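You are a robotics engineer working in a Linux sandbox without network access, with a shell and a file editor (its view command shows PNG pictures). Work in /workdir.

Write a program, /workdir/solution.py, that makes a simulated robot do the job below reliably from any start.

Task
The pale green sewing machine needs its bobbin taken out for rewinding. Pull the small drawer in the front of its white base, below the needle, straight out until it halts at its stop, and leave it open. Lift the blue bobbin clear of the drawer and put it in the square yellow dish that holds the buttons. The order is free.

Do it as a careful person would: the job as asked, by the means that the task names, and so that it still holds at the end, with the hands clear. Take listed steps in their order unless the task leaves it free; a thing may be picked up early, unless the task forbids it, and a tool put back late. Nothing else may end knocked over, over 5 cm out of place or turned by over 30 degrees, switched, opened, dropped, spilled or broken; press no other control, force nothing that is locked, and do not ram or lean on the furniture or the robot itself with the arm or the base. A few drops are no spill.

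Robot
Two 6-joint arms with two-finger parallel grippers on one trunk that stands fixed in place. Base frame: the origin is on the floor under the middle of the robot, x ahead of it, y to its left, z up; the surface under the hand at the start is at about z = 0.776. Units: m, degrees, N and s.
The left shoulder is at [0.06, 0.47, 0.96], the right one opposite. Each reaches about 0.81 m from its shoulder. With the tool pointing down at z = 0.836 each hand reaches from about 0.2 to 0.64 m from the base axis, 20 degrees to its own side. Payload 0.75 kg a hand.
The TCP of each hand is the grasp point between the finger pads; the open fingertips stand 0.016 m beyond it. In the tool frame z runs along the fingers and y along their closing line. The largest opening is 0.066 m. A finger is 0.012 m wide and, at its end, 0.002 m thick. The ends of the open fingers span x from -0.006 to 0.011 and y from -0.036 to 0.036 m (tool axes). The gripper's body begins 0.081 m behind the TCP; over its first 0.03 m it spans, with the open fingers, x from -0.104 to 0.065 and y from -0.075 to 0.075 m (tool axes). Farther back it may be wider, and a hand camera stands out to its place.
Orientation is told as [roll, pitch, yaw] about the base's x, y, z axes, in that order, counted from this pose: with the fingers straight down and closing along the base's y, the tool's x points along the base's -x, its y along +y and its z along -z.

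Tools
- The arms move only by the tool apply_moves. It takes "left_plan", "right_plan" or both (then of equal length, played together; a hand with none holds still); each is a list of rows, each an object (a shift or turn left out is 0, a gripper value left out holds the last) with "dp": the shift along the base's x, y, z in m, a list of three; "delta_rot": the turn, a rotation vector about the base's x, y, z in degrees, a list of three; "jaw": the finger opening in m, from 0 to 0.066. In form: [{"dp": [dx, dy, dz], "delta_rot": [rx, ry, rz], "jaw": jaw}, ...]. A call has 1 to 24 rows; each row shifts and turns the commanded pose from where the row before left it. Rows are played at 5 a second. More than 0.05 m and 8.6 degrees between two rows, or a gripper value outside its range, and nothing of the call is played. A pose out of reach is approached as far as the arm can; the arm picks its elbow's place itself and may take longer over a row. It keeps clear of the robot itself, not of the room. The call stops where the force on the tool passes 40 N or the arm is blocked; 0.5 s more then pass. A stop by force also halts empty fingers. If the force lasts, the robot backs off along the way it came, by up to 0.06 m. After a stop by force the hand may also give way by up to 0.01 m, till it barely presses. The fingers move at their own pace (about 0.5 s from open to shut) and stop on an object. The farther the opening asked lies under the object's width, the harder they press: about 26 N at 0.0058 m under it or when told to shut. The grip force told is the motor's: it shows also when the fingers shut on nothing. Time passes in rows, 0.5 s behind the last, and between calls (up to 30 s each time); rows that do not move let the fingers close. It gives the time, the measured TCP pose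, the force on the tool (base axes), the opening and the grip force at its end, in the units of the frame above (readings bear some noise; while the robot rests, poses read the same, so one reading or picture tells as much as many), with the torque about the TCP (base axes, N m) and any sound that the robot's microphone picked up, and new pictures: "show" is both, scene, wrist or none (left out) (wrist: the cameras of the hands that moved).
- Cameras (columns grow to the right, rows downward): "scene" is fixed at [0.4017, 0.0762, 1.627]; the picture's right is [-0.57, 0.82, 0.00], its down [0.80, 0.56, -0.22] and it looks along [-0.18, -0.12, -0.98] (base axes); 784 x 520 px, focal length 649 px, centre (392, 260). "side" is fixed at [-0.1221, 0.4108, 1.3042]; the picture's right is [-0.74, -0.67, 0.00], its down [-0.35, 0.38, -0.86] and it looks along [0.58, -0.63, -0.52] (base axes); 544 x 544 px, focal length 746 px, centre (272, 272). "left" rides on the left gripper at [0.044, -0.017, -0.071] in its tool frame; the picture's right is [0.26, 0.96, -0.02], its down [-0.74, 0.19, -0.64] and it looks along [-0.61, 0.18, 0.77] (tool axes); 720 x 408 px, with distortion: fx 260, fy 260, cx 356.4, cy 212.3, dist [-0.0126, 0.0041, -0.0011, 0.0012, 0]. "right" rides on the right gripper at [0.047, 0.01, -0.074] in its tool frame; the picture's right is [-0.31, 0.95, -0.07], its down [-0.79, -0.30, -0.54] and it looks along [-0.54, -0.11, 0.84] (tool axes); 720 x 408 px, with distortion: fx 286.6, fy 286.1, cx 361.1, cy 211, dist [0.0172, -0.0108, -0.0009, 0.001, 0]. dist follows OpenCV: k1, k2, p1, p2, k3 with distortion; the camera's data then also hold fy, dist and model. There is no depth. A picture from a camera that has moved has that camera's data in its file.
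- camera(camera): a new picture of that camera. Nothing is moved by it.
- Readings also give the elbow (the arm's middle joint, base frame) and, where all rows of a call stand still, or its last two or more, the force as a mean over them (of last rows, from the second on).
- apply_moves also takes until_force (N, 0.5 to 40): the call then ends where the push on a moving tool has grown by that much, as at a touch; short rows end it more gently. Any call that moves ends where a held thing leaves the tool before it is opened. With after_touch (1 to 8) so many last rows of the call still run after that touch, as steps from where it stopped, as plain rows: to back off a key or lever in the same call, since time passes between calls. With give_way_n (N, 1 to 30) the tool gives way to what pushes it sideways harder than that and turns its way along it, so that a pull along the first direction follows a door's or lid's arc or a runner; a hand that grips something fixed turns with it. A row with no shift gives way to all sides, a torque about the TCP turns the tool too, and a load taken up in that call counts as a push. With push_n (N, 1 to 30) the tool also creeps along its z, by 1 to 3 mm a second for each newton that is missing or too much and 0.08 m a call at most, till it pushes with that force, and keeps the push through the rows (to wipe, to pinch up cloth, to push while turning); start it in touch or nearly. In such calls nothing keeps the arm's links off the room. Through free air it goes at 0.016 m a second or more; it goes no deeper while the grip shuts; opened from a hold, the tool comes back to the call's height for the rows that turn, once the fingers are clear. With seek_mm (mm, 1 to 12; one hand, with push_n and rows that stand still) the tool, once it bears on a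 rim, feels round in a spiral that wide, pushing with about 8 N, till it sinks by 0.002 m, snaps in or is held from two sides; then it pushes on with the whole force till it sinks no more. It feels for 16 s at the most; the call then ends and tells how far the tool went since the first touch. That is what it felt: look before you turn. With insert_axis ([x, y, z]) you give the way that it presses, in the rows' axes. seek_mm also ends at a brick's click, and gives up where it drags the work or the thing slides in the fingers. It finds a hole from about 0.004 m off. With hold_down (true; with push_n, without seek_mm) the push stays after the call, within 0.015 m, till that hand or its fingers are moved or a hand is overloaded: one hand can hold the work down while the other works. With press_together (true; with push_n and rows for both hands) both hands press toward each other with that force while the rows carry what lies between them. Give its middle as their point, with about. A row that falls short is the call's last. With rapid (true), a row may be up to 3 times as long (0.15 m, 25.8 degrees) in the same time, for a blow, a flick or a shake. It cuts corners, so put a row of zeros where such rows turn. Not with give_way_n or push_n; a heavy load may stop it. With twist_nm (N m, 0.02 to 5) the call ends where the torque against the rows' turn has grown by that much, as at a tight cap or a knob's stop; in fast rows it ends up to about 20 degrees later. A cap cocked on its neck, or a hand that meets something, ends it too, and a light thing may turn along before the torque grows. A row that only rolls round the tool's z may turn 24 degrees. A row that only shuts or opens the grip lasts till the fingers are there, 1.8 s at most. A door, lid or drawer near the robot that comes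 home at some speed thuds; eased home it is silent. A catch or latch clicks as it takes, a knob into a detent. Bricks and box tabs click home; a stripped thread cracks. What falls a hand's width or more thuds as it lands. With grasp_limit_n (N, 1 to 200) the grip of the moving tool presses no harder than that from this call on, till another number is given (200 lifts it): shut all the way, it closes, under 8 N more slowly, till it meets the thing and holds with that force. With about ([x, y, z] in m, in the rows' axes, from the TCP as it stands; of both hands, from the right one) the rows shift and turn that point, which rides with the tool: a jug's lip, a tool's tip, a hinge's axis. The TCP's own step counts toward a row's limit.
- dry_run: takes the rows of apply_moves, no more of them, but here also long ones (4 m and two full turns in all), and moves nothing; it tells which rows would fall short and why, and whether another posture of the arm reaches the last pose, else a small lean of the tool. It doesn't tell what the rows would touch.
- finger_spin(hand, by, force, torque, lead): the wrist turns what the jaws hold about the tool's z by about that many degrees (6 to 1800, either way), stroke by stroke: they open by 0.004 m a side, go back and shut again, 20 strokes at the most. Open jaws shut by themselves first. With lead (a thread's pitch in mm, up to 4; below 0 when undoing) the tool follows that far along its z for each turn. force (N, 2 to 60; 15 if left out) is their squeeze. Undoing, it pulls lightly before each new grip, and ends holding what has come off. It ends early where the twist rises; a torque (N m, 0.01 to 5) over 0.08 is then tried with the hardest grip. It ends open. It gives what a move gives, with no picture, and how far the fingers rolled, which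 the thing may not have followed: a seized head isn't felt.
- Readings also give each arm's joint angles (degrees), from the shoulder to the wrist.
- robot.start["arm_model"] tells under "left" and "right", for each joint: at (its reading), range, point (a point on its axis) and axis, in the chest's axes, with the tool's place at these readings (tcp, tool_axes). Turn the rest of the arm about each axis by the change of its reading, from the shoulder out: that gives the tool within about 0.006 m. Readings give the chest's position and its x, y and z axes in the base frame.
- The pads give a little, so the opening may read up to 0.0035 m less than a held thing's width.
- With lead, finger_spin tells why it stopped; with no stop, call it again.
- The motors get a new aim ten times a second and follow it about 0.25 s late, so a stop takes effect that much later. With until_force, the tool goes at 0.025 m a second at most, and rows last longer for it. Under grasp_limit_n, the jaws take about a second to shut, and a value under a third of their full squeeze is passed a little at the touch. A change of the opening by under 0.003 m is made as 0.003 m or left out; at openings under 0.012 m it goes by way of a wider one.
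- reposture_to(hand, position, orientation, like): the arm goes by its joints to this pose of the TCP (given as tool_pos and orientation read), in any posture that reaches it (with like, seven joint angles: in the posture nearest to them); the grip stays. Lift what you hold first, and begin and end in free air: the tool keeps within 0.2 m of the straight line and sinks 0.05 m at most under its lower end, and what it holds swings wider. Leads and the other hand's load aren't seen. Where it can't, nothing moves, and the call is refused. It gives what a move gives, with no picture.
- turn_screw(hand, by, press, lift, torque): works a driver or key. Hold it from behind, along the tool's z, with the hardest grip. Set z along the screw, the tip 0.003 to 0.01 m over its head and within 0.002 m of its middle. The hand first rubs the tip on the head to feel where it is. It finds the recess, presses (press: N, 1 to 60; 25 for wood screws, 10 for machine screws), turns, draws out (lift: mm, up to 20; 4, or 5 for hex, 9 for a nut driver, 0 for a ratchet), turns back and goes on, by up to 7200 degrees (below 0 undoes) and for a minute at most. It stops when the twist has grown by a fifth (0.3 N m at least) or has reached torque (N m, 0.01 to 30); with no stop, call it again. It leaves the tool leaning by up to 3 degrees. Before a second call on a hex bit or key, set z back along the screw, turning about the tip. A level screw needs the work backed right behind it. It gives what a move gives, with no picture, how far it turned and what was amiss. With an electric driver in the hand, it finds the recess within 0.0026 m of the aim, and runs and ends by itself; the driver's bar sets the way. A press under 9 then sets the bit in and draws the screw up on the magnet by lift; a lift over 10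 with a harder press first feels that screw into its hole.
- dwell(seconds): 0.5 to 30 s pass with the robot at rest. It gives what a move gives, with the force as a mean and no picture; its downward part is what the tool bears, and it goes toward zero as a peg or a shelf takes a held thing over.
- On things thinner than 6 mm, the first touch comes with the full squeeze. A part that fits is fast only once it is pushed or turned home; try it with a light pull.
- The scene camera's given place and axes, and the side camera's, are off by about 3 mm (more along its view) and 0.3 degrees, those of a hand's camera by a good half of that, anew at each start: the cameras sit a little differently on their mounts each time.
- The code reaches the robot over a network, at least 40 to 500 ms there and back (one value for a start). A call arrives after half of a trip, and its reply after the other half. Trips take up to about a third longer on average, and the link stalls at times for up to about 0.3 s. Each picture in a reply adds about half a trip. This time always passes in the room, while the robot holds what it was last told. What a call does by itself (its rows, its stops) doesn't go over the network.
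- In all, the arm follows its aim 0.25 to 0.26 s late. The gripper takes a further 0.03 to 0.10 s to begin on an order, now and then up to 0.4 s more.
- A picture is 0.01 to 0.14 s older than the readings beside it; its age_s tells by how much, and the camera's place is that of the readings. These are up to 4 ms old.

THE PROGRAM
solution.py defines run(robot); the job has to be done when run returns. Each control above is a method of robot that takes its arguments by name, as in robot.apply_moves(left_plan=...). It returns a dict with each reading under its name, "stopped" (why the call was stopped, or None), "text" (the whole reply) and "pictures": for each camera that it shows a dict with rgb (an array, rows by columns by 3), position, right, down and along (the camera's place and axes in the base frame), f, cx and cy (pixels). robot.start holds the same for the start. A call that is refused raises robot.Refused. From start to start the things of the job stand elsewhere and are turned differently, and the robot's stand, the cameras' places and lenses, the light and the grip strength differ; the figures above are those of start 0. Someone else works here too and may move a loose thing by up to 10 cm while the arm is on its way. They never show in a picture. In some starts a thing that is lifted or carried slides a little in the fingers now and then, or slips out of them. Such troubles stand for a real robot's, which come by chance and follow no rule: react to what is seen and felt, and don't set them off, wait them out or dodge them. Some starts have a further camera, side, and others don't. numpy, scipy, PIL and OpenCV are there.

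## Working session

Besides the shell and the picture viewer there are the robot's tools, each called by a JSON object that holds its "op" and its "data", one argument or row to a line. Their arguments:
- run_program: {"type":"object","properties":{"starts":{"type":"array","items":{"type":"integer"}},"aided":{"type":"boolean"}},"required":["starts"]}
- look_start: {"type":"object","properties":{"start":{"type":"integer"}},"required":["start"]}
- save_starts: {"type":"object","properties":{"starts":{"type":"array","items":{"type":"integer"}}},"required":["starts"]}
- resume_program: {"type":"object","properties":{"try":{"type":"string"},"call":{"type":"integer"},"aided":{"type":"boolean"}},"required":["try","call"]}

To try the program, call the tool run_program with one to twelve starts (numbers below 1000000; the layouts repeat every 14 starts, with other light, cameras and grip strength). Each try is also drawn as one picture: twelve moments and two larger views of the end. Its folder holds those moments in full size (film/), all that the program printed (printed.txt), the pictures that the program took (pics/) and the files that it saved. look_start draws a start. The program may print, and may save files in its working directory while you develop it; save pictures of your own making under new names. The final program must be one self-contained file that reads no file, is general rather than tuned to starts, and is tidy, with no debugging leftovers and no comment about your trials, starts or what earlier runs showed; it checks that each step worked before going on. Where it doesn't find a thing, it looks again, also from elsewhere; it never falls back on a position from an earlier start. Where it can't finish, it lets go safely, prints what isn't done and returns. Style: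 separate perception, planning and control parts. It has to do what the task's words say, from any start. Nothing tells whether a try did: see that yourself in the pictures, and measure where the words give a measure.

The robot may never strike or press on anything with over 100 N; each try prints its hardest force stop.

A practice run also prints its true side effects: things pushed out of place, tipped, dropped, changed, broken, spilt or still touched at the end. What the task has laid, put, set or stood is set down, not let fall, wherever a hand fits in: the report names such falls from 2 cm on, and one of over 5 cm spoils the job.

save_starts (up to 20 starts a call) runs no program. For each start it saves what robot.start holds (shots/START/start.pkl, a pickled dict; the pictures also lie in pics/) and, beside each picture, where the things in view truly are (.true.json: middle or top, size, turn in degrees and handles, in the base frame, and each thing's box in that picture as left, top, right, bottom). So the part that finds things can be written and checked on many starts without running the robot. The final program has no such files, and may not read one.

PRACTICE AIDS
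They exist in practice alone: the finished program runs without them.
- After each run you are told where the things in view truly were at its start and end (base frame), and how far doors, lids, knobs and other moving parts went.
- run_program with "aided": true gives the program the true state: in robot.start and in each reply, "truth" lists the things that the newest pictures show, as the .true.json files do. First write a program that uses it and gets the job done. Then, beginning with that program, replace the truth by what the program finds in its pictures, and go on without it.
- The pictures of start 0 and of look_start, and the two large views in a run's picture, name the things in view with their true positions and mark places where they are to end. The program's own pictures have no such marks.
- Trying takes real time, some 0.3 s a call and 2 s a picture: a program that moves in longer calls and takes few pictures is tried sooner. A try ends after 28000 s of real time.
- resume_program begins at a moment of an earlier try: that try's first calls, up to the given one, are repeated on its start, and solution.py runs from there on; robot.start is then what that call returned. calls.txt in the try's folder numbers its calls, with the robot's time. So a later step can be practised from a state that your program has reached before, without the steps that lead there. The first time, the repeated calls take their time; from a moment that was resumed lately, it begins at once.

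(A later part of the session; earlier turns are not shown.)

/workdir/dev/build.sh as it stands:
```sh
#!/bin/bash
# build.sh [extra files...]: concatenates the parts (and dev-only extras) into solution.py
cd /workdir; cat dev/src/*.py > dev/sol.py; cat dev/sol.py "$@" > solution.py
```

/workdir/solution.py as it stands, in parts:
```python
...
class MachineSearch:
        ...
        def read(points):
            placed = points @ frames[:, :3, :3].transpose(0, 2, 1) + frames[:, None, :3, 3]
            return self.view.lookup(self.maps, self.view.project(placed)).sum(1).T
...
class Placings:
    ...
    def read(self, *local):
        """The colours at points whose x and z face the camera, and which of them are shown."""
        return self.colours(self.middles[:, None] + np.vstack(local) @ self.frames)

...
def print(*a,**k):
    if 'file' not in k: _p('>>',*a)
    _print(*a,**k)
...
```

{"op": "run_program", "data": {
  "starts": [317,67,72,77],
  "aided": true
}}

```text
start 317: the program ran to its end; ended at 172 s after 70 calls; force stops 0; side effects: none; picture: runs/030_start317/film.png
truly, at the start (base frame, m): sewing machine bobbin drawer middle [0.484, 0.081, 0.792], slid to 0.0 (shut 0.0, open 0.055); button saucer top [0.38, -0.114, 0.776], turned -105.0 degrees; sewing button middle [0.363, -0.081, 0.778], turned -105.0 degrees; sewing button middle [0.347, -0.131, 0.778], turned -105.0 degrees; button saucer middle [0.38, -0.114, 0.782], turned -105.0 degrees; sewing button middle [0.413, -0.096, 0.778], turned -105.0 degrees; sewing button middle [0.397, -0.145, 0.778], turned -105.0 degrees; sewing machine start button middle [0.524, -0.161, 0.873], slid to -0.0 (shut 0.0, open 0.003); sewing machine power switch middle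 [0.521, -0.217, 0.869], turned to -0.0 degrees (shut 0.0, open 36.0); sewing machine middle [0.571, -0.036, 0.915], turned -85.0 degrees; sewing machine bobbin winder middle [0.595, -0.17, 1.05], slid to 0.0 (shut 0.0, open 0.02); sewing machine presser foot middle [0.572, 0.131, 0.889], slid to 0.0 (shut 0.0, open 0.012); denim patch middle [0.43, 0.314, 0.774], its own corners [[0.513, 0.258, 0.775], [0.485, 0.393, 0.774], [0.35, 0.369, 0.774], [0.378, 0.235, 0.775]], 100% lying open; sewing machine hand wheel middle [0.596, -0.254, 0.983], turned to 0.0 degrees (shut 0.0, open 360.0); thread spool middle [0.444, -0.359, 0.787], turned 95.0 degrees; handkerchief middle [0.442, 0.527, 0.773], its own corners [[0.544, 0.425, 0.775], [0.545, 0.622, 0.773], [0.347, 0.625, 0.775], [0.345, 0.428, 0.775]], 100% lying open
truly, at the end (base frame, m): sewing machine bobbin drawer middle [0.429, 0.076, 0.792], slid to 0.055 (shut 0.0, open 0.055); fitted bobbin middle [0.381, -0.112, 0.782], turned -147.0 degrees; button saucer top [0.382, -0.112, 0.776], turned -105.0 degrees; denim patch middle [0.43, 0.314, 0.774], its own corners [[0.513, 0.258, 0.775], [0.485, 0.393, 0.774], [0.35, 0.369, 0.774], [0.378, 0.235, 0.775]], 100% lying open; thread spool middle [0.444, -0.359, 0.787], turned 95.0 degrees; empty bobbin middle [0.47, -0.417, 0.778], turned 95.0 degrees; handkerchief middle [0.442, 0.527, 0.773], its own corners [[0.544, 0.425, 0.775], [0.545, 0.622, 0.773], [0.347, 0.625, 0.775], [0.345, 0.428, 0.775]], 100% lying open; sewing machine hand wheel middle [0.596, -0.254, 0.983], turned to 0.0 degrees (shut 0.0, open 360.0); sewing machine power switch middle [0.521, -0.217, 0.869], turned to -0.0 degrees (shut 0.0, open 36.0); sewing machine presser foot middle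 [0.572, 0.131, 0.889], slid to 0.0 (shut 0.0, open 0.012); sewing machine start button middle [0.524, -0.161, 0.873], slid to -0.0 (shut 0.0, open 0.003); sewing machine needle bar middle [0.555, 0.087, 0.89], slid to -0.0 (shut 0.0, open 0.012); sewing machine bobbin winder middle [0.595, -0.17, 1.05], slid to 0.0 (shut 0.0, open 0.02); sewing button middle [0.399, -0.144, 0.778], turned -105.0 degrees; sewing button middle [0.349, -0.13, 0.778], turned -105.0 degrees; water distiller start button middle [0.508, -0.78, 0.876], slid to -0.0 (shut 0.0, open 0.003)
truly, parts that move: sewing machine bobbin drawer slides from 0 (shut) to 55 (open) mm: 0 at the start, 0 to 55 on the way, 55 at the end; sewing machine start button slides from 0 (shut) to 3 (open) mm: -0 at the start, -0 to -0 on the way, -0 at the end; sewing machine power switch turns from 0 (shut) to 36 (open) degrees: -0 at the start, -0 to -0 on the way, -0 at the end; sewing machine bobbin winder slides from 0 (shut) to 20 (open) mm: 0 at the start, 0 to 0 on the way, 0 at the end; sewing machine presser foot slides from 0 (shut) to 12 (open) mm: 0 at the start, 0 to 0 on the way, 0 at the end; sewing machine hand wheel turns from 0 (shut) to 360 (open) degrees: 0 at the start, 0 to 0 on the way, 0 at the end; sewing machine needle bar slides from 0 (shut) to 12 (open) mm: -0 at the start, -0 to -0 on the way, -0 at the end; water distiller start button slides from 0 (shut) to 3 (open) mm: -0 at the start, -0 to -0 on the way, -0 at the end
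Done: the drawer is open to its stop and the bobbin lies in the dish.

start 67: the program ran to its end; ended at 193 s after 74 calls; force stops 0; side effects: none; picture: runs/030_start67/film.png
truly, at the start (base frame, m): sewing machine bobbin drawer middle [0.462, 0.1, 0.803], slid to 0.0 (shut 0.0, open 0.055); button saucer top [0.345, -0.064, 0.786], turned 111.0 degrees; sewing machine start button middle [0.486, -0.145, 0.883], slid to -0.0 (shut 0.0, open 0.003); sewing button middle [0.329, -0.097, 0.789], turned 111.0 degrees; button saucer middle [0.345, -0.064, 0.793], turned 111.0 degrees; sewing button middle [0.377, -0.08, 0.789], turned 111.0 degrees; sewing machine power switch middle [0.48, -0.2, 0.88], turned to -0.0 degrees (shut 0.0, open 36.0); sewing button middle [0.313, -0.049, 0.789], turned 111.0 degrees; sewing button middle [0.361, -0.031, 0.789], turned 111.0 degrees; sewing machine middle [0.541, -0.023, 0.925], turned -89.0 degrees; sewing machine bobbin winder middle [0.557, -0.158, 1.061], slid to 0.0 (shut 0.0, open 0.02); denim patch middle [0.423, 0.336, 0.785], its own corners [[0.503, 0.274, 0.786], [0.483, 0.411, 0.785], [0.347, 0.396, 0.785], [0.366, 0.26, 0.786]], 100% lying open; sewing machine presser foot middle [0.553, 0.144, 0.9], slid to 0.0 (shut 0.0, open 0.012); sewing machine hand wheel middle [0.552, -0.242, 0.993], turned to 0.0 degrees (shut 0.0, open 360.0); sewing machine needle bar middle [0.533, 0.101, 0.9], slid to -0.0 (shut 0.0, open 0.012); thread spool middle [0.394, -0.337, 0.797], turned 91.0 degrees
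truly, at the end (base frame, m): sewing machine bobbin drawer middle [0.407, 0.098, 0.803], slid to 0.055 (shut 0.0, open 0.055); fitted bobbin middle [0.345, -0.065, 0.793], turned -180.0 degrees; button saucer top [0.346, -0.065, 0.786], turned 111.0 degrees; thread spool middle [0.394, -0.337, 0.797], turned 91.0 degrees; empty bobbin middle [0.416, -0.397, 0.789], turned 91.0 degrees; denim patch middle [0.423, 0.336, 0.785], its own corners [[0.503, 0.274, 0.786], [0.483, 0.411, 0.785], [0.347, 0.396, 0.785], [0.366, 0.26, 0.786]], 100% lying open; sewing machine hand wheel middle [0.552, -0.242, 0.993], turned to 0.0 degrees (shut 0.0, open 360.0); sewing machine power switch middle [0.48, -0.2, 0.88], turned to -0.0 degrees (shut 0.0, open 36.0); handkerchief middle [0.449, 0.547, 0.784], its own corners [[0.544, 0.439, 0.786], [0.558, 0.636, 0.784], [0.36, 0.651, 0.786], [0.346, 0.454, 0.786]], 100% lying open; sewing machine presser foot middle [0.553, 0.144, 0.9], slid to 0.0 (shut 0.0, open 0.012); sewing machine bobbin winder middle [0.557, -0.158, 1.061], slid to 0.0 (shut 0.0, open 0.02); sewing machine start button middle [0.486, -0.145, 0.883], slid to -0.0 (shut 0.0, open 0.003); water distiller start button middle [0.43, -0.761, 0.886], slid to -0.0 (shut 0.0, open 0.003); sewing machine needle bar middle [0.533, 0.101, 0.9], slid to -0.0 (shut 0.0, open 0.012); sewing button middle [0.33, -0.099, 0.789], turned 111.0 degrees; sewing button middle [0.378, -0.081, 0.789], turned 111.0 degrees
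truly, parts that move: sewing machine bobbin drawer slides from 0 (shut) to 55 (open) mm: 0 at the start, 0 to 55 on the way, 55 at the end; sewing machine start button slides from 0 (shut) to 3 (open) mm: -0 at the start, -0 to -0 on the way, -0 at the end; sewing machine power switch turns from 0 (shut) to 36 (open) degrees: -0 at the start, -0 to -0 on the way, -0 at the end; sewing machine bobbin winder slides from 0 (shut) to 20 (open) mm: 0 at the start, 0 to 0 on the way, 0 at the end; sewing machine presser foot slides from 0 (shut) to 12 (open) mm: 0 at the start, 0 to 0 on the way, 0 at the end; sewing machine hand wheel turns from 0 (shut) to 360 (open) degrees: 0 at the start, 0 to 0 on the way, 0 at the end; sewing machine needle bar slides from 0 (shut) to 12 (open) mm: -0 at the start, -0 to -0 on the way, -0 at the end; water distiller start button slides from 0 (shut) to 3 (open) mm: -0 at the start, -0 to -0 on the way, -0 at the end
Done: the drawer is open to its stop and the bobbin lies in the dish.

start 72: the program ran to its end; ended at 178 s after 73 calls; force stops 0; side effects: none; picture: runs/030_start72/film.png
truly, at the start (base frame, m): sewing machine bobbin drawer middle [0.449, 0.162, 0.81], slid to 0.0 (shut 0.0, open 0.055); button saucer top [0.336, 0.06, 0.793], turned -6.0 degrees; sewing machine start button middle [0.488, -0.081, 0.89], slid to -0.0 (shut 0.0, open 0.003); sewing button middle [0.357, 0.031, 0.796], turned -6.0 degrees; sewing button middle [0.307, 0.039, 0.796], turned -6.0 degrees; button saucer middle [0.336, 0.06, 0.8], turned -6.0 degrees; sewing button middle [0.363, 0.08, 0.796], turned -6.0 degrees; sewing machine middle [0.536, 0.044, 0.932], turned -85.0 degrees; sewing button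 middle [0.314, 0.088, 0.796], turned -6.0 degrees; sewing machine bobbin winder middle [0.559, -0.089, 1.067], slid to 0.0 (shut 0.0, open 0.02); sewing machine needle bar middle [0.52, 0.168, 0.907], slid to -0.0 (shut 0.0, open 0.012); sewing machine hand wheel middle [0.559, -0.174, 1.0], turned to 0.0 degrees (shut 0.0, open 360.0); denim patch middle [0.396, 0.396, 0.791], its own corners [[0.48, 0.339, 0.793], [0.452, 0.474, 0.792], [0.317, 0.451, 0.792], [0.344, 0.316, 0.792]], 100% lying open; sewing machine presser foot middle [0.537, 0.212, 0.907], slid to 0.0 (shut 0.0, open 0.012); thread spool middle [0.408, -0.278, 0.812], turned 95.0 degrees; handkerchief middle [0.41, 0.608, 0.79], its own corners [[0.511, 0.505, 0.792], [0.514, 0.703, 0.791], [0.315, 0.706, 0.792], [0.313, 0.509, 0.792]], 100% lying open
truly, at the end (base frame, m): sewing machine bobbin drawer middle [0.394, 0.157, 0.81], slid to 0.055 (shut 0.0, open 0.055); fitted bobbin middle [0.334, 0.056, 0.8], turned 11.0 degrees; button saucer top [0.336, 0.058, 0.793], turned -6.0 degrees; denim patch middle [0.396, 0.396, 0.791], its own corners [[0.48, 0.339, 0.793], [0.452, 0.474, 0.792], [0.317, 0.451, 0.792], [0.344, 0.316, 0.792]], 100% lying open; thread spool middle [0.408, -0.278, 0.812], turned 95.0 degrees; empty bobbin middle [0.433, -0.336, 0.796], turned 95.0 degrees; handkerchief middle [0.41, 0.608, 0.79], its own corners [[0.511, 0.505, 0.792], [0.514, 0.703, 0.791], [0.315, 0.706, 0.792], [0.313, 0.509, 0.792]], 100% lying open; sewing machine hand wheel middle [0.559, -0.174, 1.0], turned to 0.0 degrees (shut 0.0, open 360.0); sewing machine power switch middle [0.485, -0.136, 0.887], turned to -0.0 degrees (shut 0.0, open 36.0); sewing machine presser foot middle [0.537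, 0.212, 0.907], slid to 0.0 (shut 0.0, open 0.012); sewing machine needle bar middle [0.52, 0.168, 0.907], slid to -0.0 (shut 0.0, open 0.012); sewing machine start button middle [0.488, -0.081, 0.89], slid to -0.0 (shut 0.0, open 0.003); sewing machine bobbin winder middle [0.559, -0.089, 1.067], slid to 0.0 (shut 0.0, open 0.02); water distiller start button middle [0.469, -0.699, 0.893], slid to -0.0 (shut 0.0, open 0.003); sewing button middle [0.315, 0.087, 0.796], turned -6.0 degrees; sewing button middle [0.363, 0.079, 0.796], turned -6.0 degrees
truly, parts that move: sewing machine bobbin drawer slides from 0 (shut) to 55 (open) mm: 0 at the start, 0 to 55 on the way, 55 at the end; sewing machine start button slides from 0 (shut) to 3 (open) mm: -0 at the start, -0 to -0 on the way, -0 at the end; sewing machine bobbin winder slides from 0 (shut) to 20 (open) mm: 0 at the start, 0 to 0 on the way, 0 at the end; sewing machine needle bar slides from 0 (shut) to 12 (open) mm: -0 at the start, -0 to -0 on the way, -0 at the end; sewing machine hand wheel turns from 0 (shut) to 360 (open) degrees: 0 at the start, 0 to 0 on the way, 0 at the end; sewing machine presser foot slides from 0 (shut) to 12 (open) mm: 0 at the start, 0 to 0 on the way, 0 at the end; sewing machine power switch turns from 0 (shut) to 36 (open) degrees: -0 at the start, -0 to -0 on the way, -0 at the end; water distiller start button slides from 0 (shut) to 3 (open) mm: -0 at the start, -0 to -0 on the way, -0 at the end
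Done: the drawer is open to its stop and the bobbin lies in the dish.

start 77: the program ran to its end; ended at 330 s after 149 calls; force stops 0; side effects: none; picture: runs/030_start77/film.png
truly, at the start (base frame, m): sewing machine bobbin drawer middle [0.496, 0.08, 0.8], slid to 0.0 (shut 0.0, open 0.055); button saucer top [0.41, -0.177, 0.784], turned 6.0 degrees; sewing button middle [0.384, -0.155, 0.786], turned 6.0 degrees; sewing button middle [0.388, -0.202, 0.786], turned 6.0 degrees; button saucer middle [0.41, -0.177, 0.791], turned 6.0 degrees; sewing button middle [0.431, -0.153, 0.786], turned 6.0 degrees; sewing machine start button middle [0.531, -0.163, 0.88], slid to -0.0 (shut 0.0, open 0.003); sewing button middle [0.436, -0.199, 0.786], turned 6.0 degrees; sewing machine power switch middle [0.528, -0.218, 0.877], turned to -0.0 degrees (shut 0.0, open 36.0); sewing machine bobbin winder middle [0.602, -0.173, 1.058], slid to 0.0 (shut 0.0, open 0.02); sewing machine middle [0.581, -0.039, 0.922], turned -86.0 degrees; sewing machine needle bar middle [0.567, 0.085, 0.897], slid to -0.0 (shut 0.0, open 0.012); sewing machine presser foot middle [0.585, 0.129, 0.897], slid to 0.0 (shut 0.0, open 0.012); sewing machine hand wheel middle [0.601, -0.257, 0.99], turned to 0.0 degrees (shut 0.0, open 360.0); denim patch middle [0.446, 0.315, 0.782], its own corners [[0.529, 0.257, 0.783], [0.503, 0.392, 0.782], [0.368, 0.371, 0.782], [0.393, 0.236, 0.783]], 100% lying open; thread spool middle [0.448, -0.359, 0.804], turned 94.0 degrees
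truly, at the end (base frame, m): sewing machine bobbin drawer middle [0.441, 0.076, 0.8], slid to 0.055 (shut 0.0, open 0.055); fitted bobbin middle [0.411, -0.174, 0.79], turned -61.0 degrees; button saucer top [0.409, -0.174, 0.784], turned 6.0 degrees; thread spool middle [0.448, -0.359, 0.804], turned 94.0 degrees; denim patch middle [0.446, 0.315, 0.782], its own corners [[0.529, 0.257, 0.783], [0.503, 0.392, 0.782], [0.368, 0.371, 0.782], [0.393, 0.236, 0.783]], 100% lying open; empty bobbin middle [0.472, -0.418, 0.786], turned 94.0 degrees; handkerchief middle [0.463, 0.526, 0.781], its own corners [[0.562, 0.423, 0.782], [0.568, 0.62, 0.781], [0.369, 0.626, 0.783], [0.364, 0.429, 0.783]], 100% lying open; sewing machine hand wheel middle [0.601, -0.257, 0.99], turned to -0.0 degrees (shut 0.0, open 360.0); sewing machine power switch middle [0.528, -0.218, 0.877], turned to -0.0 degrees (shut 0.0, open 36.0); sewing button middle [0.387, -0.199, 0.786], turned 6.0 degrees; sewing button middle [0.435, -0.197, 0.786], turned 6.0 degrees; button saucer middle [0.409, -0.174, 0.791], turned 6.0 degrees; sewing machine presser foot middle [0.585, 0.129, 0.897], slid to 0.0 (shut 0.0, open 0.012); sewing button middle [0.383, -0.152, 0.786], turned 6.0 degrees; sewing machine start button middle [0.531, -0.163, 0.88], slid to -0.0 (shut 0.0, open 0.003); sewing machine bobbin winder middle [0.602, -0.173, 1.058], slid to 0.0 (shut 0.0, open 0.02)
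truly, parts that move: sewing machine bobbin drawer slides from 0 (shut) to 55 (open) mm: 0 at the start, 0 to 55 on the way, 55 at the end; sewing machine start button slides from 0 (shut) to 3 (open) mm: -0 at the start, -0 to -0 on the way, -0 at the end; sewing machine power switch turns from 0 (shut) to 36 (open) degrees: -0 at the start, -0 to -0 on the way, -0 at the end; sewing machine bobbin winder slides from 0 (shut) to 20 (open) mm: 0 at the start, 0 to 0 on the way, 0 at the end; sewing machine needle bar slides from 0 (shut) to 12 (open) mm: -0 at the start, -0 to -0 on the way, -0 at the end; sewing machine presser foot slides from 0 (shut) to 12 (open) mm: 0 at the start, 0 to 0 on the way, 0 at the end; sewing machine hand wheel turns from 0 (shut) to 360 (open) degrees: 0 at the start, 0 to 0 on the way, -0 at the end
Done: the drawer is open to its stop and the bobbin lies in the dish.
```

```bash
cd /workdir && dev/build.sh && cp solution.py dev/final_candidate2.py && wc -l solution.py && awk 'length>100' solution.py | wc -l; grep -nE "open\(|pickle|truth|import |np\.(save|load)|imwrite|print\(" solution.py; echo ---; grep -nE "#" solution.py | grep -v -- "-----"; echo ---; python - <<'E'
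import ast,re
src=open('/workdir/solution.py').read(); t=ast.parse(src)
names=[n.name for n in ast.walk(t) if isinstance(n,(ast.FunctionDef,ast.ClassDef))]+[x.id for n in t.body if isinstance(n,ast.Assign) for x in n.targets if isinstance(x,ast.Name)]
print('unused:',[n for n in set(names) if len(re.findall(r'\b'+n+r'\b',src))<2])
E
python -m pyflakes solution.py 2>&1 | head -3
```

```text
2214 solution.py
0
8:import itertools
9:from dataclasses import dataclass
11:import cv2
12:import numpy as np
13:from scipy.spatial.transform import Rotation
1930:                print(f"Setback: {trouble}")
1953:            print(f"Setback: {trouble}")
1977:            print("Not done: the drawer is not open to its stop.")
1979:            print("Not done: the bobbin is not in the dish.")
1981:            print("Done: the drawer is open to its stop and the bobbin lies in the dish.")
---
37:# Geometry and shapes
123:TABLE_HEIGHT = 0.776  # roughly, in the robot's base frame; the cameras tell the rest
126:# The machine, as boxes given by their low and high corners.
132:    mm((38, -90, 175), (60, -60, 205)),       # tension knob
133:    mm((76, -12, 59), (122, 14, 132)),        # needle and presser foot
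134:    mm((98, 12, 118), (124, 82, 132)),        # presser lever
135:    mm((20, -312, 80), (42, -228, 118)),      # start button and power switch
136:    mm((58, -362, 168), (144, -330, 252)),    # hand wheel
137:    mm((68, -290, 255), (142, 20, 305)),      # winder, spool ring and thread guide
143:# The drawer when it is shut, and the space that it may take up.
161:TRUNK = mm((-300, -650, 0), (205, 650, 900))  # in the robot's base frame
163:# The hand, in the tool frame: the middle between the fingers' ends, and between their pads.
167:    mm((-26, -66, -84), (28, 66, -50)),       # finger carriages
168:    mm((-36, -75, -111), (36, 75, -78)),      # rail
169:    mm((-114, -27, -150), (-20, 27, -81)),    # bracket on the far side
170:    mm((-38, -38, -225), (38, 38, -105)),     # wrist
209:# Perception: pictures and edge fitting
266:    WHITE = np.array([1.0, 0.97, 0.875])  # how white things look on the wooden table
459:# Perception: the machine and its drawer
646:# Perception: the dish
736:        # Parts of two opposite walls confirm a known place, but don't tell a new one.
767:# Perception: the scene as a whole, and the bobbin in it
957:# Planning
1194:    EASY_STRETCH = 0.965  # in a straighter arm, the joints' friction reads as a great force
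1289:            # To be stood up later, it must be held by its rims with the hand pitched far over.
1444:# Control
1450:    # How far each joint's command must lead it to turn it down (row 0) or up (row 1), how
1451:    # much that may differ, and how it grows with the lever on which the arm's weight hangs.
1700:# The job
1999:    # ---- the drawer
2064:    # ---- the bobbin
2130:            # Away from the drawer the height is found by touch, and the fingers kept just above it.
2142:            # Too wide, the fingers have a wall too; too narrow, they passed over the bobbin.
---
unused: ['__post_init__', 'run']
python3.13: No module named pyflakes
```

```bash
cd /workdir && cat dev/src/60_plan.py
```

```text
@dataclass
class Grip:
    """A tool pose at which to shut the fingers, from which opening, and on what width.

    With no width it is a rake: the shut fingers rest on a thing to draw it along.
    """
    tool: np.ndarray
    jaw: float
    width: float
    merit: float


@dataclass
class Sighting:
    """Points for a hand camera to look at, from about this far and this slant off the vertical."""
    points: np.ndarray
    distance: float
    slant: float
    finger_height: float = 55 * MM
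    least_slant: float = 0.0


class Terrain:
    """The heights of things around a place, onto which fingers can be lowered."""

    CELL = 0.5 * MM
    MARGINS = mm(0.5, 2, 3.5)

    def __init__(self, scene, place):
        steps = np.arange(-200, 201) * self.CELL
        self.corner = place[:2] + steps[0]
        places = place + grid(steps, steps, [0])
        relief = scene.relief(places)
        heights = relief + np.where(relief > scene.floor(places), 1.2 * MM, 0.7 * MM)
        heights = np.float32(heights.reshape(len(steps), -1))
        self.layers = [cv2.dilate(heights, np.ones((size, size)))
                       for size in 2 * np.int32(np.round(self.MARGINS / self.CELL)) + 1]

    def rests(self, tools, cloud):
        """For each of the margins, the poses lowered until the cloud of tool points bears on it."""
        points = carried(tools, cloud)
        cells = np.int32(np.round((points[..., :2] - self.corner) / self.CELL))
        cells = tuple(np.moveaxis(np.clip(cells, 0, len(self.layers[0]) - 1), -1, 0))
        rests = np.array([tools] * len(self.layers))
        rests[..., 2, 3] -= [(points[..., 2] - layer[cells]).min(1) for layer in self.layers]
        return rests


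def bite(tools, bobbin, width):
    """Over what length the worse placed finger would bear on the bobbin at each pose."""
    by_its_rims = width > BOBBIN_HEIGHT
    along = bobbin.axis if by_its_rims else UP
    line = np.outer(np.linspace(-0.48, 0.48, 24) * BOBBIN_HEIGHT, along)
    lengths = []
    for side in (-1, 1):
        touch = bobbin.middle + side * width / 2 * unit(tools[:, :3, 1] * [1, 1, 0])
        x, _, z = np.moveaxis(((touch - tools[:, :3, 3])[:, None] + line) @ tools[:, :3, :3], -1, 0)
        far, near = (finger_points(side, width, TIP[2] - z, edge, 0)[..., 0] for edge in (0, 1))
        covered = ramp(TIP[2] - z, 0, 0.3 * MM) * ramp(np.minimum(x - far, near - x), 0, 3 * MM)
        lengths.append(covered.mean(1) * BOBBIN_HEIGHT)
    return np.min(lengths, 0)


def shutting_cloud(jaw, width):
    """The open fingers, and the way that their ends take as they shut."""
    return np.vstack([finger_cloud(jaw)] + [finger_ends(w) for w in np.linspace(width, jaw, 5)])


def shortfall(room, wanted):
    """The cost of having less room than wanted; infinite where there is none."""
    return np.where(room > 0, np.maximum(wanted - room, 0) / MM, np.inf)


class Planner:
    """Chooses poses and ways for one hand that it can reach without touching anything.

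    Merits are counted like millimetres of clearance.
    """

    RAKE_MERIT = -27
    EASY_STRETCH = 0.965  # in a straighter arm, the joints' friction reads as a great force
    DETOURS = grid(mm(0, 15, -15, -25, -40, -90), mm(0, -25, -50, 50), mm(0, 8, 16, 25, 70, 130))

    def __init__(self, kinematics, bearing, mount, scene):
        self.kinematics, self.bearing, self.mount, self.scene = kinematics, bearing, mount, scene
        self.body = body_cloud(mount)

    def strain(self, tools):
        """Zero for poses that the arm takes with ease, infinite for those it can't take."""
        joints, stretch = self.kinematics.solve(self.bearing.read(tools))
        able = (stretch < 0.98) & self.kinematics.within_limits(joints, 8 * DEG)
        cost = (7 * ramp(stretch, 0.9, 0.98) ** 2 + 6 * ramp(stretch, self.EASY_STRETCH, 0.98)
                + 5 * ramp(joints[:, 4], 30 * DEG, 12 * DEG))
        return np.where(able & (joints[:, 4] > 12 * DEG), cost, np.inf)

    def gap(self, tools, cloud, handle=True):
        """The clearance between a cloud of tool points and what stands on the table."""
        drawer = self.scene.drawer() + [drawn(HANDLE, self.scene.extension)] * handle
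        gap = gap_to(MACHINE + FITTINGS + drawer, tools, cloud)
        dish = self.scene.dish
        if dish:
            gap = np.minimum(gap, gap_to(dish.walls(), inverse(dish.frame) @ tools, cloud))
        return gap

    def body_gap(self, tools):
        """The clearance of the hand behind its fingers, also from the trunk.

        Close to the table, where unknown things may stand, the clearance counts as small.
        """
        lowest = carried(tools, self.body)[..., 2].min(1)
        return np.min([self.gap(tools, self.body),
                       np.interp(lowest, mm(0, 15, 42, 55, 115), mm(0, 5, 6.5, 15, 30)),
                       gap_to([TRUNK], self.bearing.read(tools), self.body) - 10 * MM], 0)

    def unseen(self, eyes, points):
        """For each eye, the share of the points that the machine hides from it."""
        return hidden(eyes[:, None], points, self.scene.screens()).mean(1)

    def shortlist(self, tools, merit, offsets):
        """The best of the poses, with their merits, that the arm also takes at these offsets."""
        merit = merit - np.max([self.strain(pose(offset) @ tools) for offset in offsets], 0)
        order = np.argsort(-merit)[:np.clip(np.isfinite(merit).sum(), 1, 1200)]
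        return tools[order], merit[order]

    def choose(self, tools, merit, offsets):
        """The best pose at whose offsets the hand has room, or None, and its merit."""
        room = np.min([self.body_gap(pose(offset) @ tools) for offset in offsets], 0)
        merit = np.where(room > 5 * MM, merit - 6 * ramp(room, 15 * MM, 5 * MM), -np.inf)
        return (tools[merit.argmax()] if np.isfinite(merit.max()) else None), merit.max()

    def handle_grip(self, by_its_bar):
        """A grip across the handle's two legs, or a firmer one with a finger behind its bar."""
        handle = drawn(HANDLE, self.scene.extension)
        if by_its_bar:
            width, jaw = 5 * MM, 17 * MM
            rotations, (_, pitch, roll) = attitudes([-90, 90], range(-50, 51, 5), range(-24, 25, 3))
            tools = placed(rotations, PAD, [handle[0, 0] + width / 2, 0, 23 * MM])
            merit = -0.03 * np.abs(pitch) - 0.1 * np.abs(roll)
        else:
            width, jaw = 2 * handle[1, 1], 62 * MM
            rotations, (_, pitch, roll) = attitudes([0], range(20, 56, 5), range(-15, 16, 3))
            tools = placed(rotations, TIP - mm(5, 0, 0), [handle[1, 0] - 6 * MM, 0, 20 * MM])
            merit = -0.1 * np.abs(pitch - 30) - 0.4 * np.abs(roll)
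        offsets = [UP * 0, UP * 20 * MM, OUTWARD * (DRAWER_TRAVEL - self.scene.extension + 15 * MM)]
        tools, merit = self.shortlist(tools, merit, offsets)
        merit += np.minimum(self.gap(tools, finger_cloud(jaw), handle=False) / MM - 5, 0)
        tool, merit = self.choose(tools, merit, offsets)
        return Grip(tool, jaw, width, merit)

    def bobbin_grip(self, bobbin, tool):
        """The grip that gets most of the bobbin between the fingers, with least turn from tool."""
        if bobbin.upright:
            ways = [(np.arange(-180, 180, 7.5), 2 * BOBBIN_RADIUS)]
        else:
            along = np.degrees(np.arctan2(bobbin.axis[1], bobbin.axis[0]))
            headings = grid([along, along + 180], [-10, 0, 10]).sum(1)
            ways = [(headings, 2 * BOBBIN_RADIUS), (headings + 90, BOBBIN_HEIGHT)]
        terrain = Terrain(self.scene, bobbin.middle)
        grip = max((self.grip_at(bobbin, tool, terrain, PAD + [aside, 0, 0], *way)
                    for way in ways for aside in mm(0, -2, 2, -4.5, 4.5)), key=lambda g: g.merit)
        if grip.tool is not None:
            self.widen(grip, terrain)
        if grip.merit > self.RAKE_MERIT or self.scene.in_dish(bobbin.middle):
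            return grip
        return max(grip, self.rake(bobbin, tool), key=lambda g: g.merit)

    def grip_at(self, bobbin, tool, terrain, pad, headings, width):
        """The best grip that has this point of the fingers over the bobbin's middle."""
        rotations, (_, pitch, roll) = attitudes(headings, range(-45, 46, 5), range(-12, 13, 4))
        tools = placed(rotations, pad, bobbin.middle)
        eyes = (raised(tools, 25 * MM) @ self.mount)[:, :3, 3]
        blind = self.unseen(eyes, bobbin.middle + circle(4) * 6 * MM + UP * 5 * MM)
        merit = -((pitch / 30) ** 2 + (roll / 8) ** 2 + ((pad - PAD)[0] / (2.2 * MM)) ** 2
                  + 6 * blind + 0.5 * turn_angles(tools, tool) + self.dish_strain(rotations))
        if not bobbin.upright:
            # To be stood up later, it must be held by its rims with the hand pitched far over.
            merit -= 9 * ramp(np.abs(pitch - 5), 27, 0) if width > BOBBIN_HEIGHT else 14
        offsets = [UP * 0, UP * 50 * MM]
        tools, merit = self.shortlist(tools, merit, offsets)
        jaw = width + 7 * MM
        rests = terrain.rests(tools, shutting_cloud(jaw, width))
        bites = np.array([bite(rest, bobbin, width) for rest in rests]) / MM
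        merit += np.interp(bites, [0, 2.5, 4, 7, 11], [-24, -12, -9, -2, 0]).mean(0)
        tool, merit = self.choose(rests[0], np.where(bites[0] > 0.5, merit, -np.inf), offsets)
        return Grip(tool, jaw, width, merit)

    def widen(self, grip, terrain):
        """Opens the grip further, while it gets as deep and no finger passes the tray's wall."""
        in_tray = self.scene.in_tray(apply(grip.tool, PAD))
        for jaw in grip.jaw + np.arange(2, 13, 2) * MM:
            rest = terrain.rests(grip.tool[None], shutting_cloud(jaw, grip.width))[-1, 0]
            astride = self.scene.in_tray(apply(grip.tool, finger_ends(jaw))) != in_tray
            if astride.any() or rest[2, 3] > grip.tool[2, 3] + 0.5 * MM:
                break
            grip.jaw = jaw

    def seat(self, grip, bobbin):
        """The shift that takes the bobbin to where in the tray the fingers can get deepest."""
        places = grid(np.arange(-42, -15) * MM, [0], bobbin.middle[2:])
        tools = placed(np.array([grip.tool[:3, :3]] * len(places)), PAD, places)
        rests = Terrain(self.scene, bobbin.middle).rests(tools, finger_cloud(grip.width + 7 * MM))
        cost = rests[..., 2, 3].mean(0) / MM + np.minimum(self.strain(tools), 20)
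        return places[cost < cost.min() + 0.5].mean(0) - bobbin.middle

    def way_out(self, bobbin):
        """The shift that takes the bobbin over its floor to the roomiest place near by."""
        def blocked(offsets):
            heights = self.scene.relief(bobbin.middle + offsets)
            return (heights != self.scene.floor(bobbin.middle)).mean(1)

        shifts = grid(*[np.arange(-24, 25, 4) * MM] * 2, [0])
        around, ways = shifts[:, None] + shifts, shifts[:, None] * np.linspace(0.1, 1, 16)[:, None]
        cost = blocked(around) + 9 * blocked(ways) + np.linalg.norm(shifts, axis=1)
        return shifts[cost.argmin()]

    def rake(self, bobbin, tool):
        """Where to rest the shut fingers on a bobbin that has to be drawn out of a corner."""
        shift = self.way_out(bobbin)
        top = bobbin.middle + UP * (BOBBIN_HEIGHT / 2 if bobbin.upright else BOBBIN_RADIUS)
        rotations, (_, pitch, roll) = attitudes(
            range(-180, 180, 15), range(-45, 46, 5), range(-24, 25, 8))
        tools = placed(rotations, TIP, top - 2 * MM * unit(shift))
        eyes = (raised(tools, 25 * MM) @ self.mount)[:, :3, 3]
        merit = -((pitch / 40) ** 2 + (roll / 24) ** 2 + 0.3 * turn_angles(tools, tool)
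                  + 6 * self.unseen(eyes, top + circle(4) * 5 * MM))
        offsets = [UP * 0, shift, UP * 65 * MM]
        tools, merit = self.shortlist(tools, merit, offsets)
        room = np.min([self.gap(pose(offset) @ tools, finger_cloud(0)) for offset in offsets], 0)
        tool, merit = self.choose(tools, merit - shortfall(room, 5 * MM), offsets)
        return Grip(tool, 30 * MM, 0.0, self.RAKE_MERIT + 0.2 * merit)

    def dish_strain(self, rotations):
        """A cost for grips whose lean would not do for reaching the dish."""
        if not self.scene.dish:
            return 0.0
        lean = np.arccos(np.clip(-rotations[:, 2, 2], -1, 1)) + 16 * DEG
        kinematics = self.kinematics
        arm = apply(self.scene.frame, self.scene.dish.middle + UP * 50 * MM) - kinematics.shoulder
        hand = np.linalg.norm(PAD - kinematics.wrist_in_tool)
        reach = np.hypot(np.hypot(*arm[:2]) - hand * np.sin(lean), arm[2] + hand * np.cos(lean))
        return np.maximum(reach / (kinematics.upper + kinematics.lower) - 0.9, 0) * 100

    def release_pose(self, tool, held, place):
        """The pose that stands the held bobbin (given in the tool frame) on a place, or None.

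        Tilted by up to about 50 degrees it settles on its flange; beyond that it is laid down.
        """
        rotations, _ = attitudes(range(-180, 180, 10), range(-45, 46, 5), range(-24, 25, 4))
        tilt = np.arccos(np.minimum(np.abs(rotations @ held.axis)[:, 2], 1))
        depth = np.cos(tilt) * BOBBIN_HEIGHT / 2 + np.sin(tilt) * BOBBIN_RADIUS
        tools = placed(rotations, held.middle, place + np.outer(depth, UP))
        merit = (-turn_angles(tools, tool) / (40 * DEG)
                 - np.interp(tilt / DEG, [0, 15, 40, 50, 60, 90], [0, 5, 8, 16, 32, 22]))
        merit[carried(tools, finger_ends(20 * MM))[..., 2].min(1) < place[2] - 3 * MM] = -np.inf
        offsets = [UP * 0, UP * 45 * MM]
        tools, merit = self.shortlist(tools, merit, offsets)
        room = self.gap(tools, finger_cloud(30 * MM))
        return self.choose(tools, merit - shortfall(room, 8 * MM), offsets)[0]

    def stopovers(self):
        """Free places on the table between dish and drawer, the nearest to the dish first."""
        places = np.linspace([-60 * MM, self.scene.dish.middle[1], 0], [-60 * MM, 0, 0], 16)
        around = places[:, None] + grid(*[np.arange(-26, 27, 2) * MM] * 2, [0])
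        return places[self.scene.relief(around).max(1) == 0]

    def viewpoint(self, tool, sighting, earlier=()):
        """A pose from which the camera has that sighting, away from earlier eyes; or None."""
        rotations, _ = attitudes(range(-180, 180, 15), range(-50, 51, 10), range(-30, 31, 15))
        sight = unit(TIP - mm(8, 0, 0) - self.mount[:3, 3])
        tools = placed(rotations, self.mount[:3, 3] + sighting.distance * sight,
                       sighting.points.mean(0))
        eyes = (tools @ self.mount)[:, :3, 3]
        slant = np.arccos(np.clip(-(rotations @ sight)[:, 2], -1, 1))
        merit = (-np.abs(slant - sighting.slant) / (8 * DEG) - 2 * turn_angles(tools, tool)
                 - 20 * self.unseen(eyes, sighting.points))
        for eye in earlier:
            merit -= 8 * ramp(np.linalg.norm(eyes - eye, axis=1), 0.5 * sighting.distance, 0)
        lowest = carried(tools, finger_ends(JAW_OPEN))[..., 2].min(1)
        merit[(lowest < sighting.finger_height) | (slant < sighting.least_slant)] = -np.inf
        tools, merit = self.shortlist(tools, merit, [UP * 0])
        merit[self.gap(tools, finger_cloud(JAW_OPEN)) < 14 * MM] = -np.inf
        return self.choose(tools, merit, [UP * 0])[0]

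    def line(self, start, goal, shares):
        """Poses along a straight line, turning as the joints would."""
        first, last = self.kinematics.solve(self.bearing.read(np.array([start, goal])))[0]
        tools = np.array([self.bearing.true(self.kinematics.forward(first + share * (last - first)))
                          for share in shares])
        return placed(tools[:, :3, :3], PAD,
                      np.outer(1 - shares, apply(start, PAD)) + np.outer(shares, apply(goal, PAD)))

    def route(self, start, goal, cloud, climb_cost):
        """The corners of a short and roomy way between two poses in free air, or None."""
        def room(tools):
            return np.minimum(self.gap(tools, cloud), self.body_gap(tools))

        def lengths(tools):
            pads = carried(np.array(tools), PAD[None])[:, 0]
            return np.linalg.norm(np.diff(pads, axis=0), axis=1)

        def tightness(corners):
            tools = np.vstack([self.line(a, b, np.linspace(0, 1, 25))
                               for a, b in zip(corners, corners[1:])])
            joints, stretch = self.kinematics.solve(self.bearing.read(tools))
            if (stretch.max() > 0.99 or not self.kinematics.within_limits(joints, 3 * DEG).all()
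                    or np.abs(np.diff(joints, axis=0)).max() > 25 * DEG):
                return np.inf
            gaps = room(tools)
            if gaps.min() < min(gaps[0] - MM, gaps[-1] - MM, 9 * MM):
                return np.inf
            overstretch = max(stretch.max() - max(stretch[0], stretch[-1], self.EASY_STRETCH), 0)
            return 4 * lengths(tools) @ ramp(gaps[1:], 14 * MM, 2 * MM) ** 2 + 20 * overstretch

        halfway = self.line(start, goal, np.array([0.5]))[0]
        ways = [(0.0, [start, goal])]
        for detour in self.DETOURS:
            for vias in ([halfway], [goal], [start], [start, goal]):
                corners = [start] + [shifted(via, detour) for via in vias] + [goal]
                ways.append((lengths(corners).sum() + climb_cost * detour[2], corners))
        best, least = None, np.inf
        for cost, corners in sorted(ways, key=lambda way: way[0]):
            if cost > least - 5 * MM:
                break
            cost = max(cost, lengths(corners).sum()) + tightness(corners)
            if cost < least:
                best, least = corners[1:], cost
        return best
```

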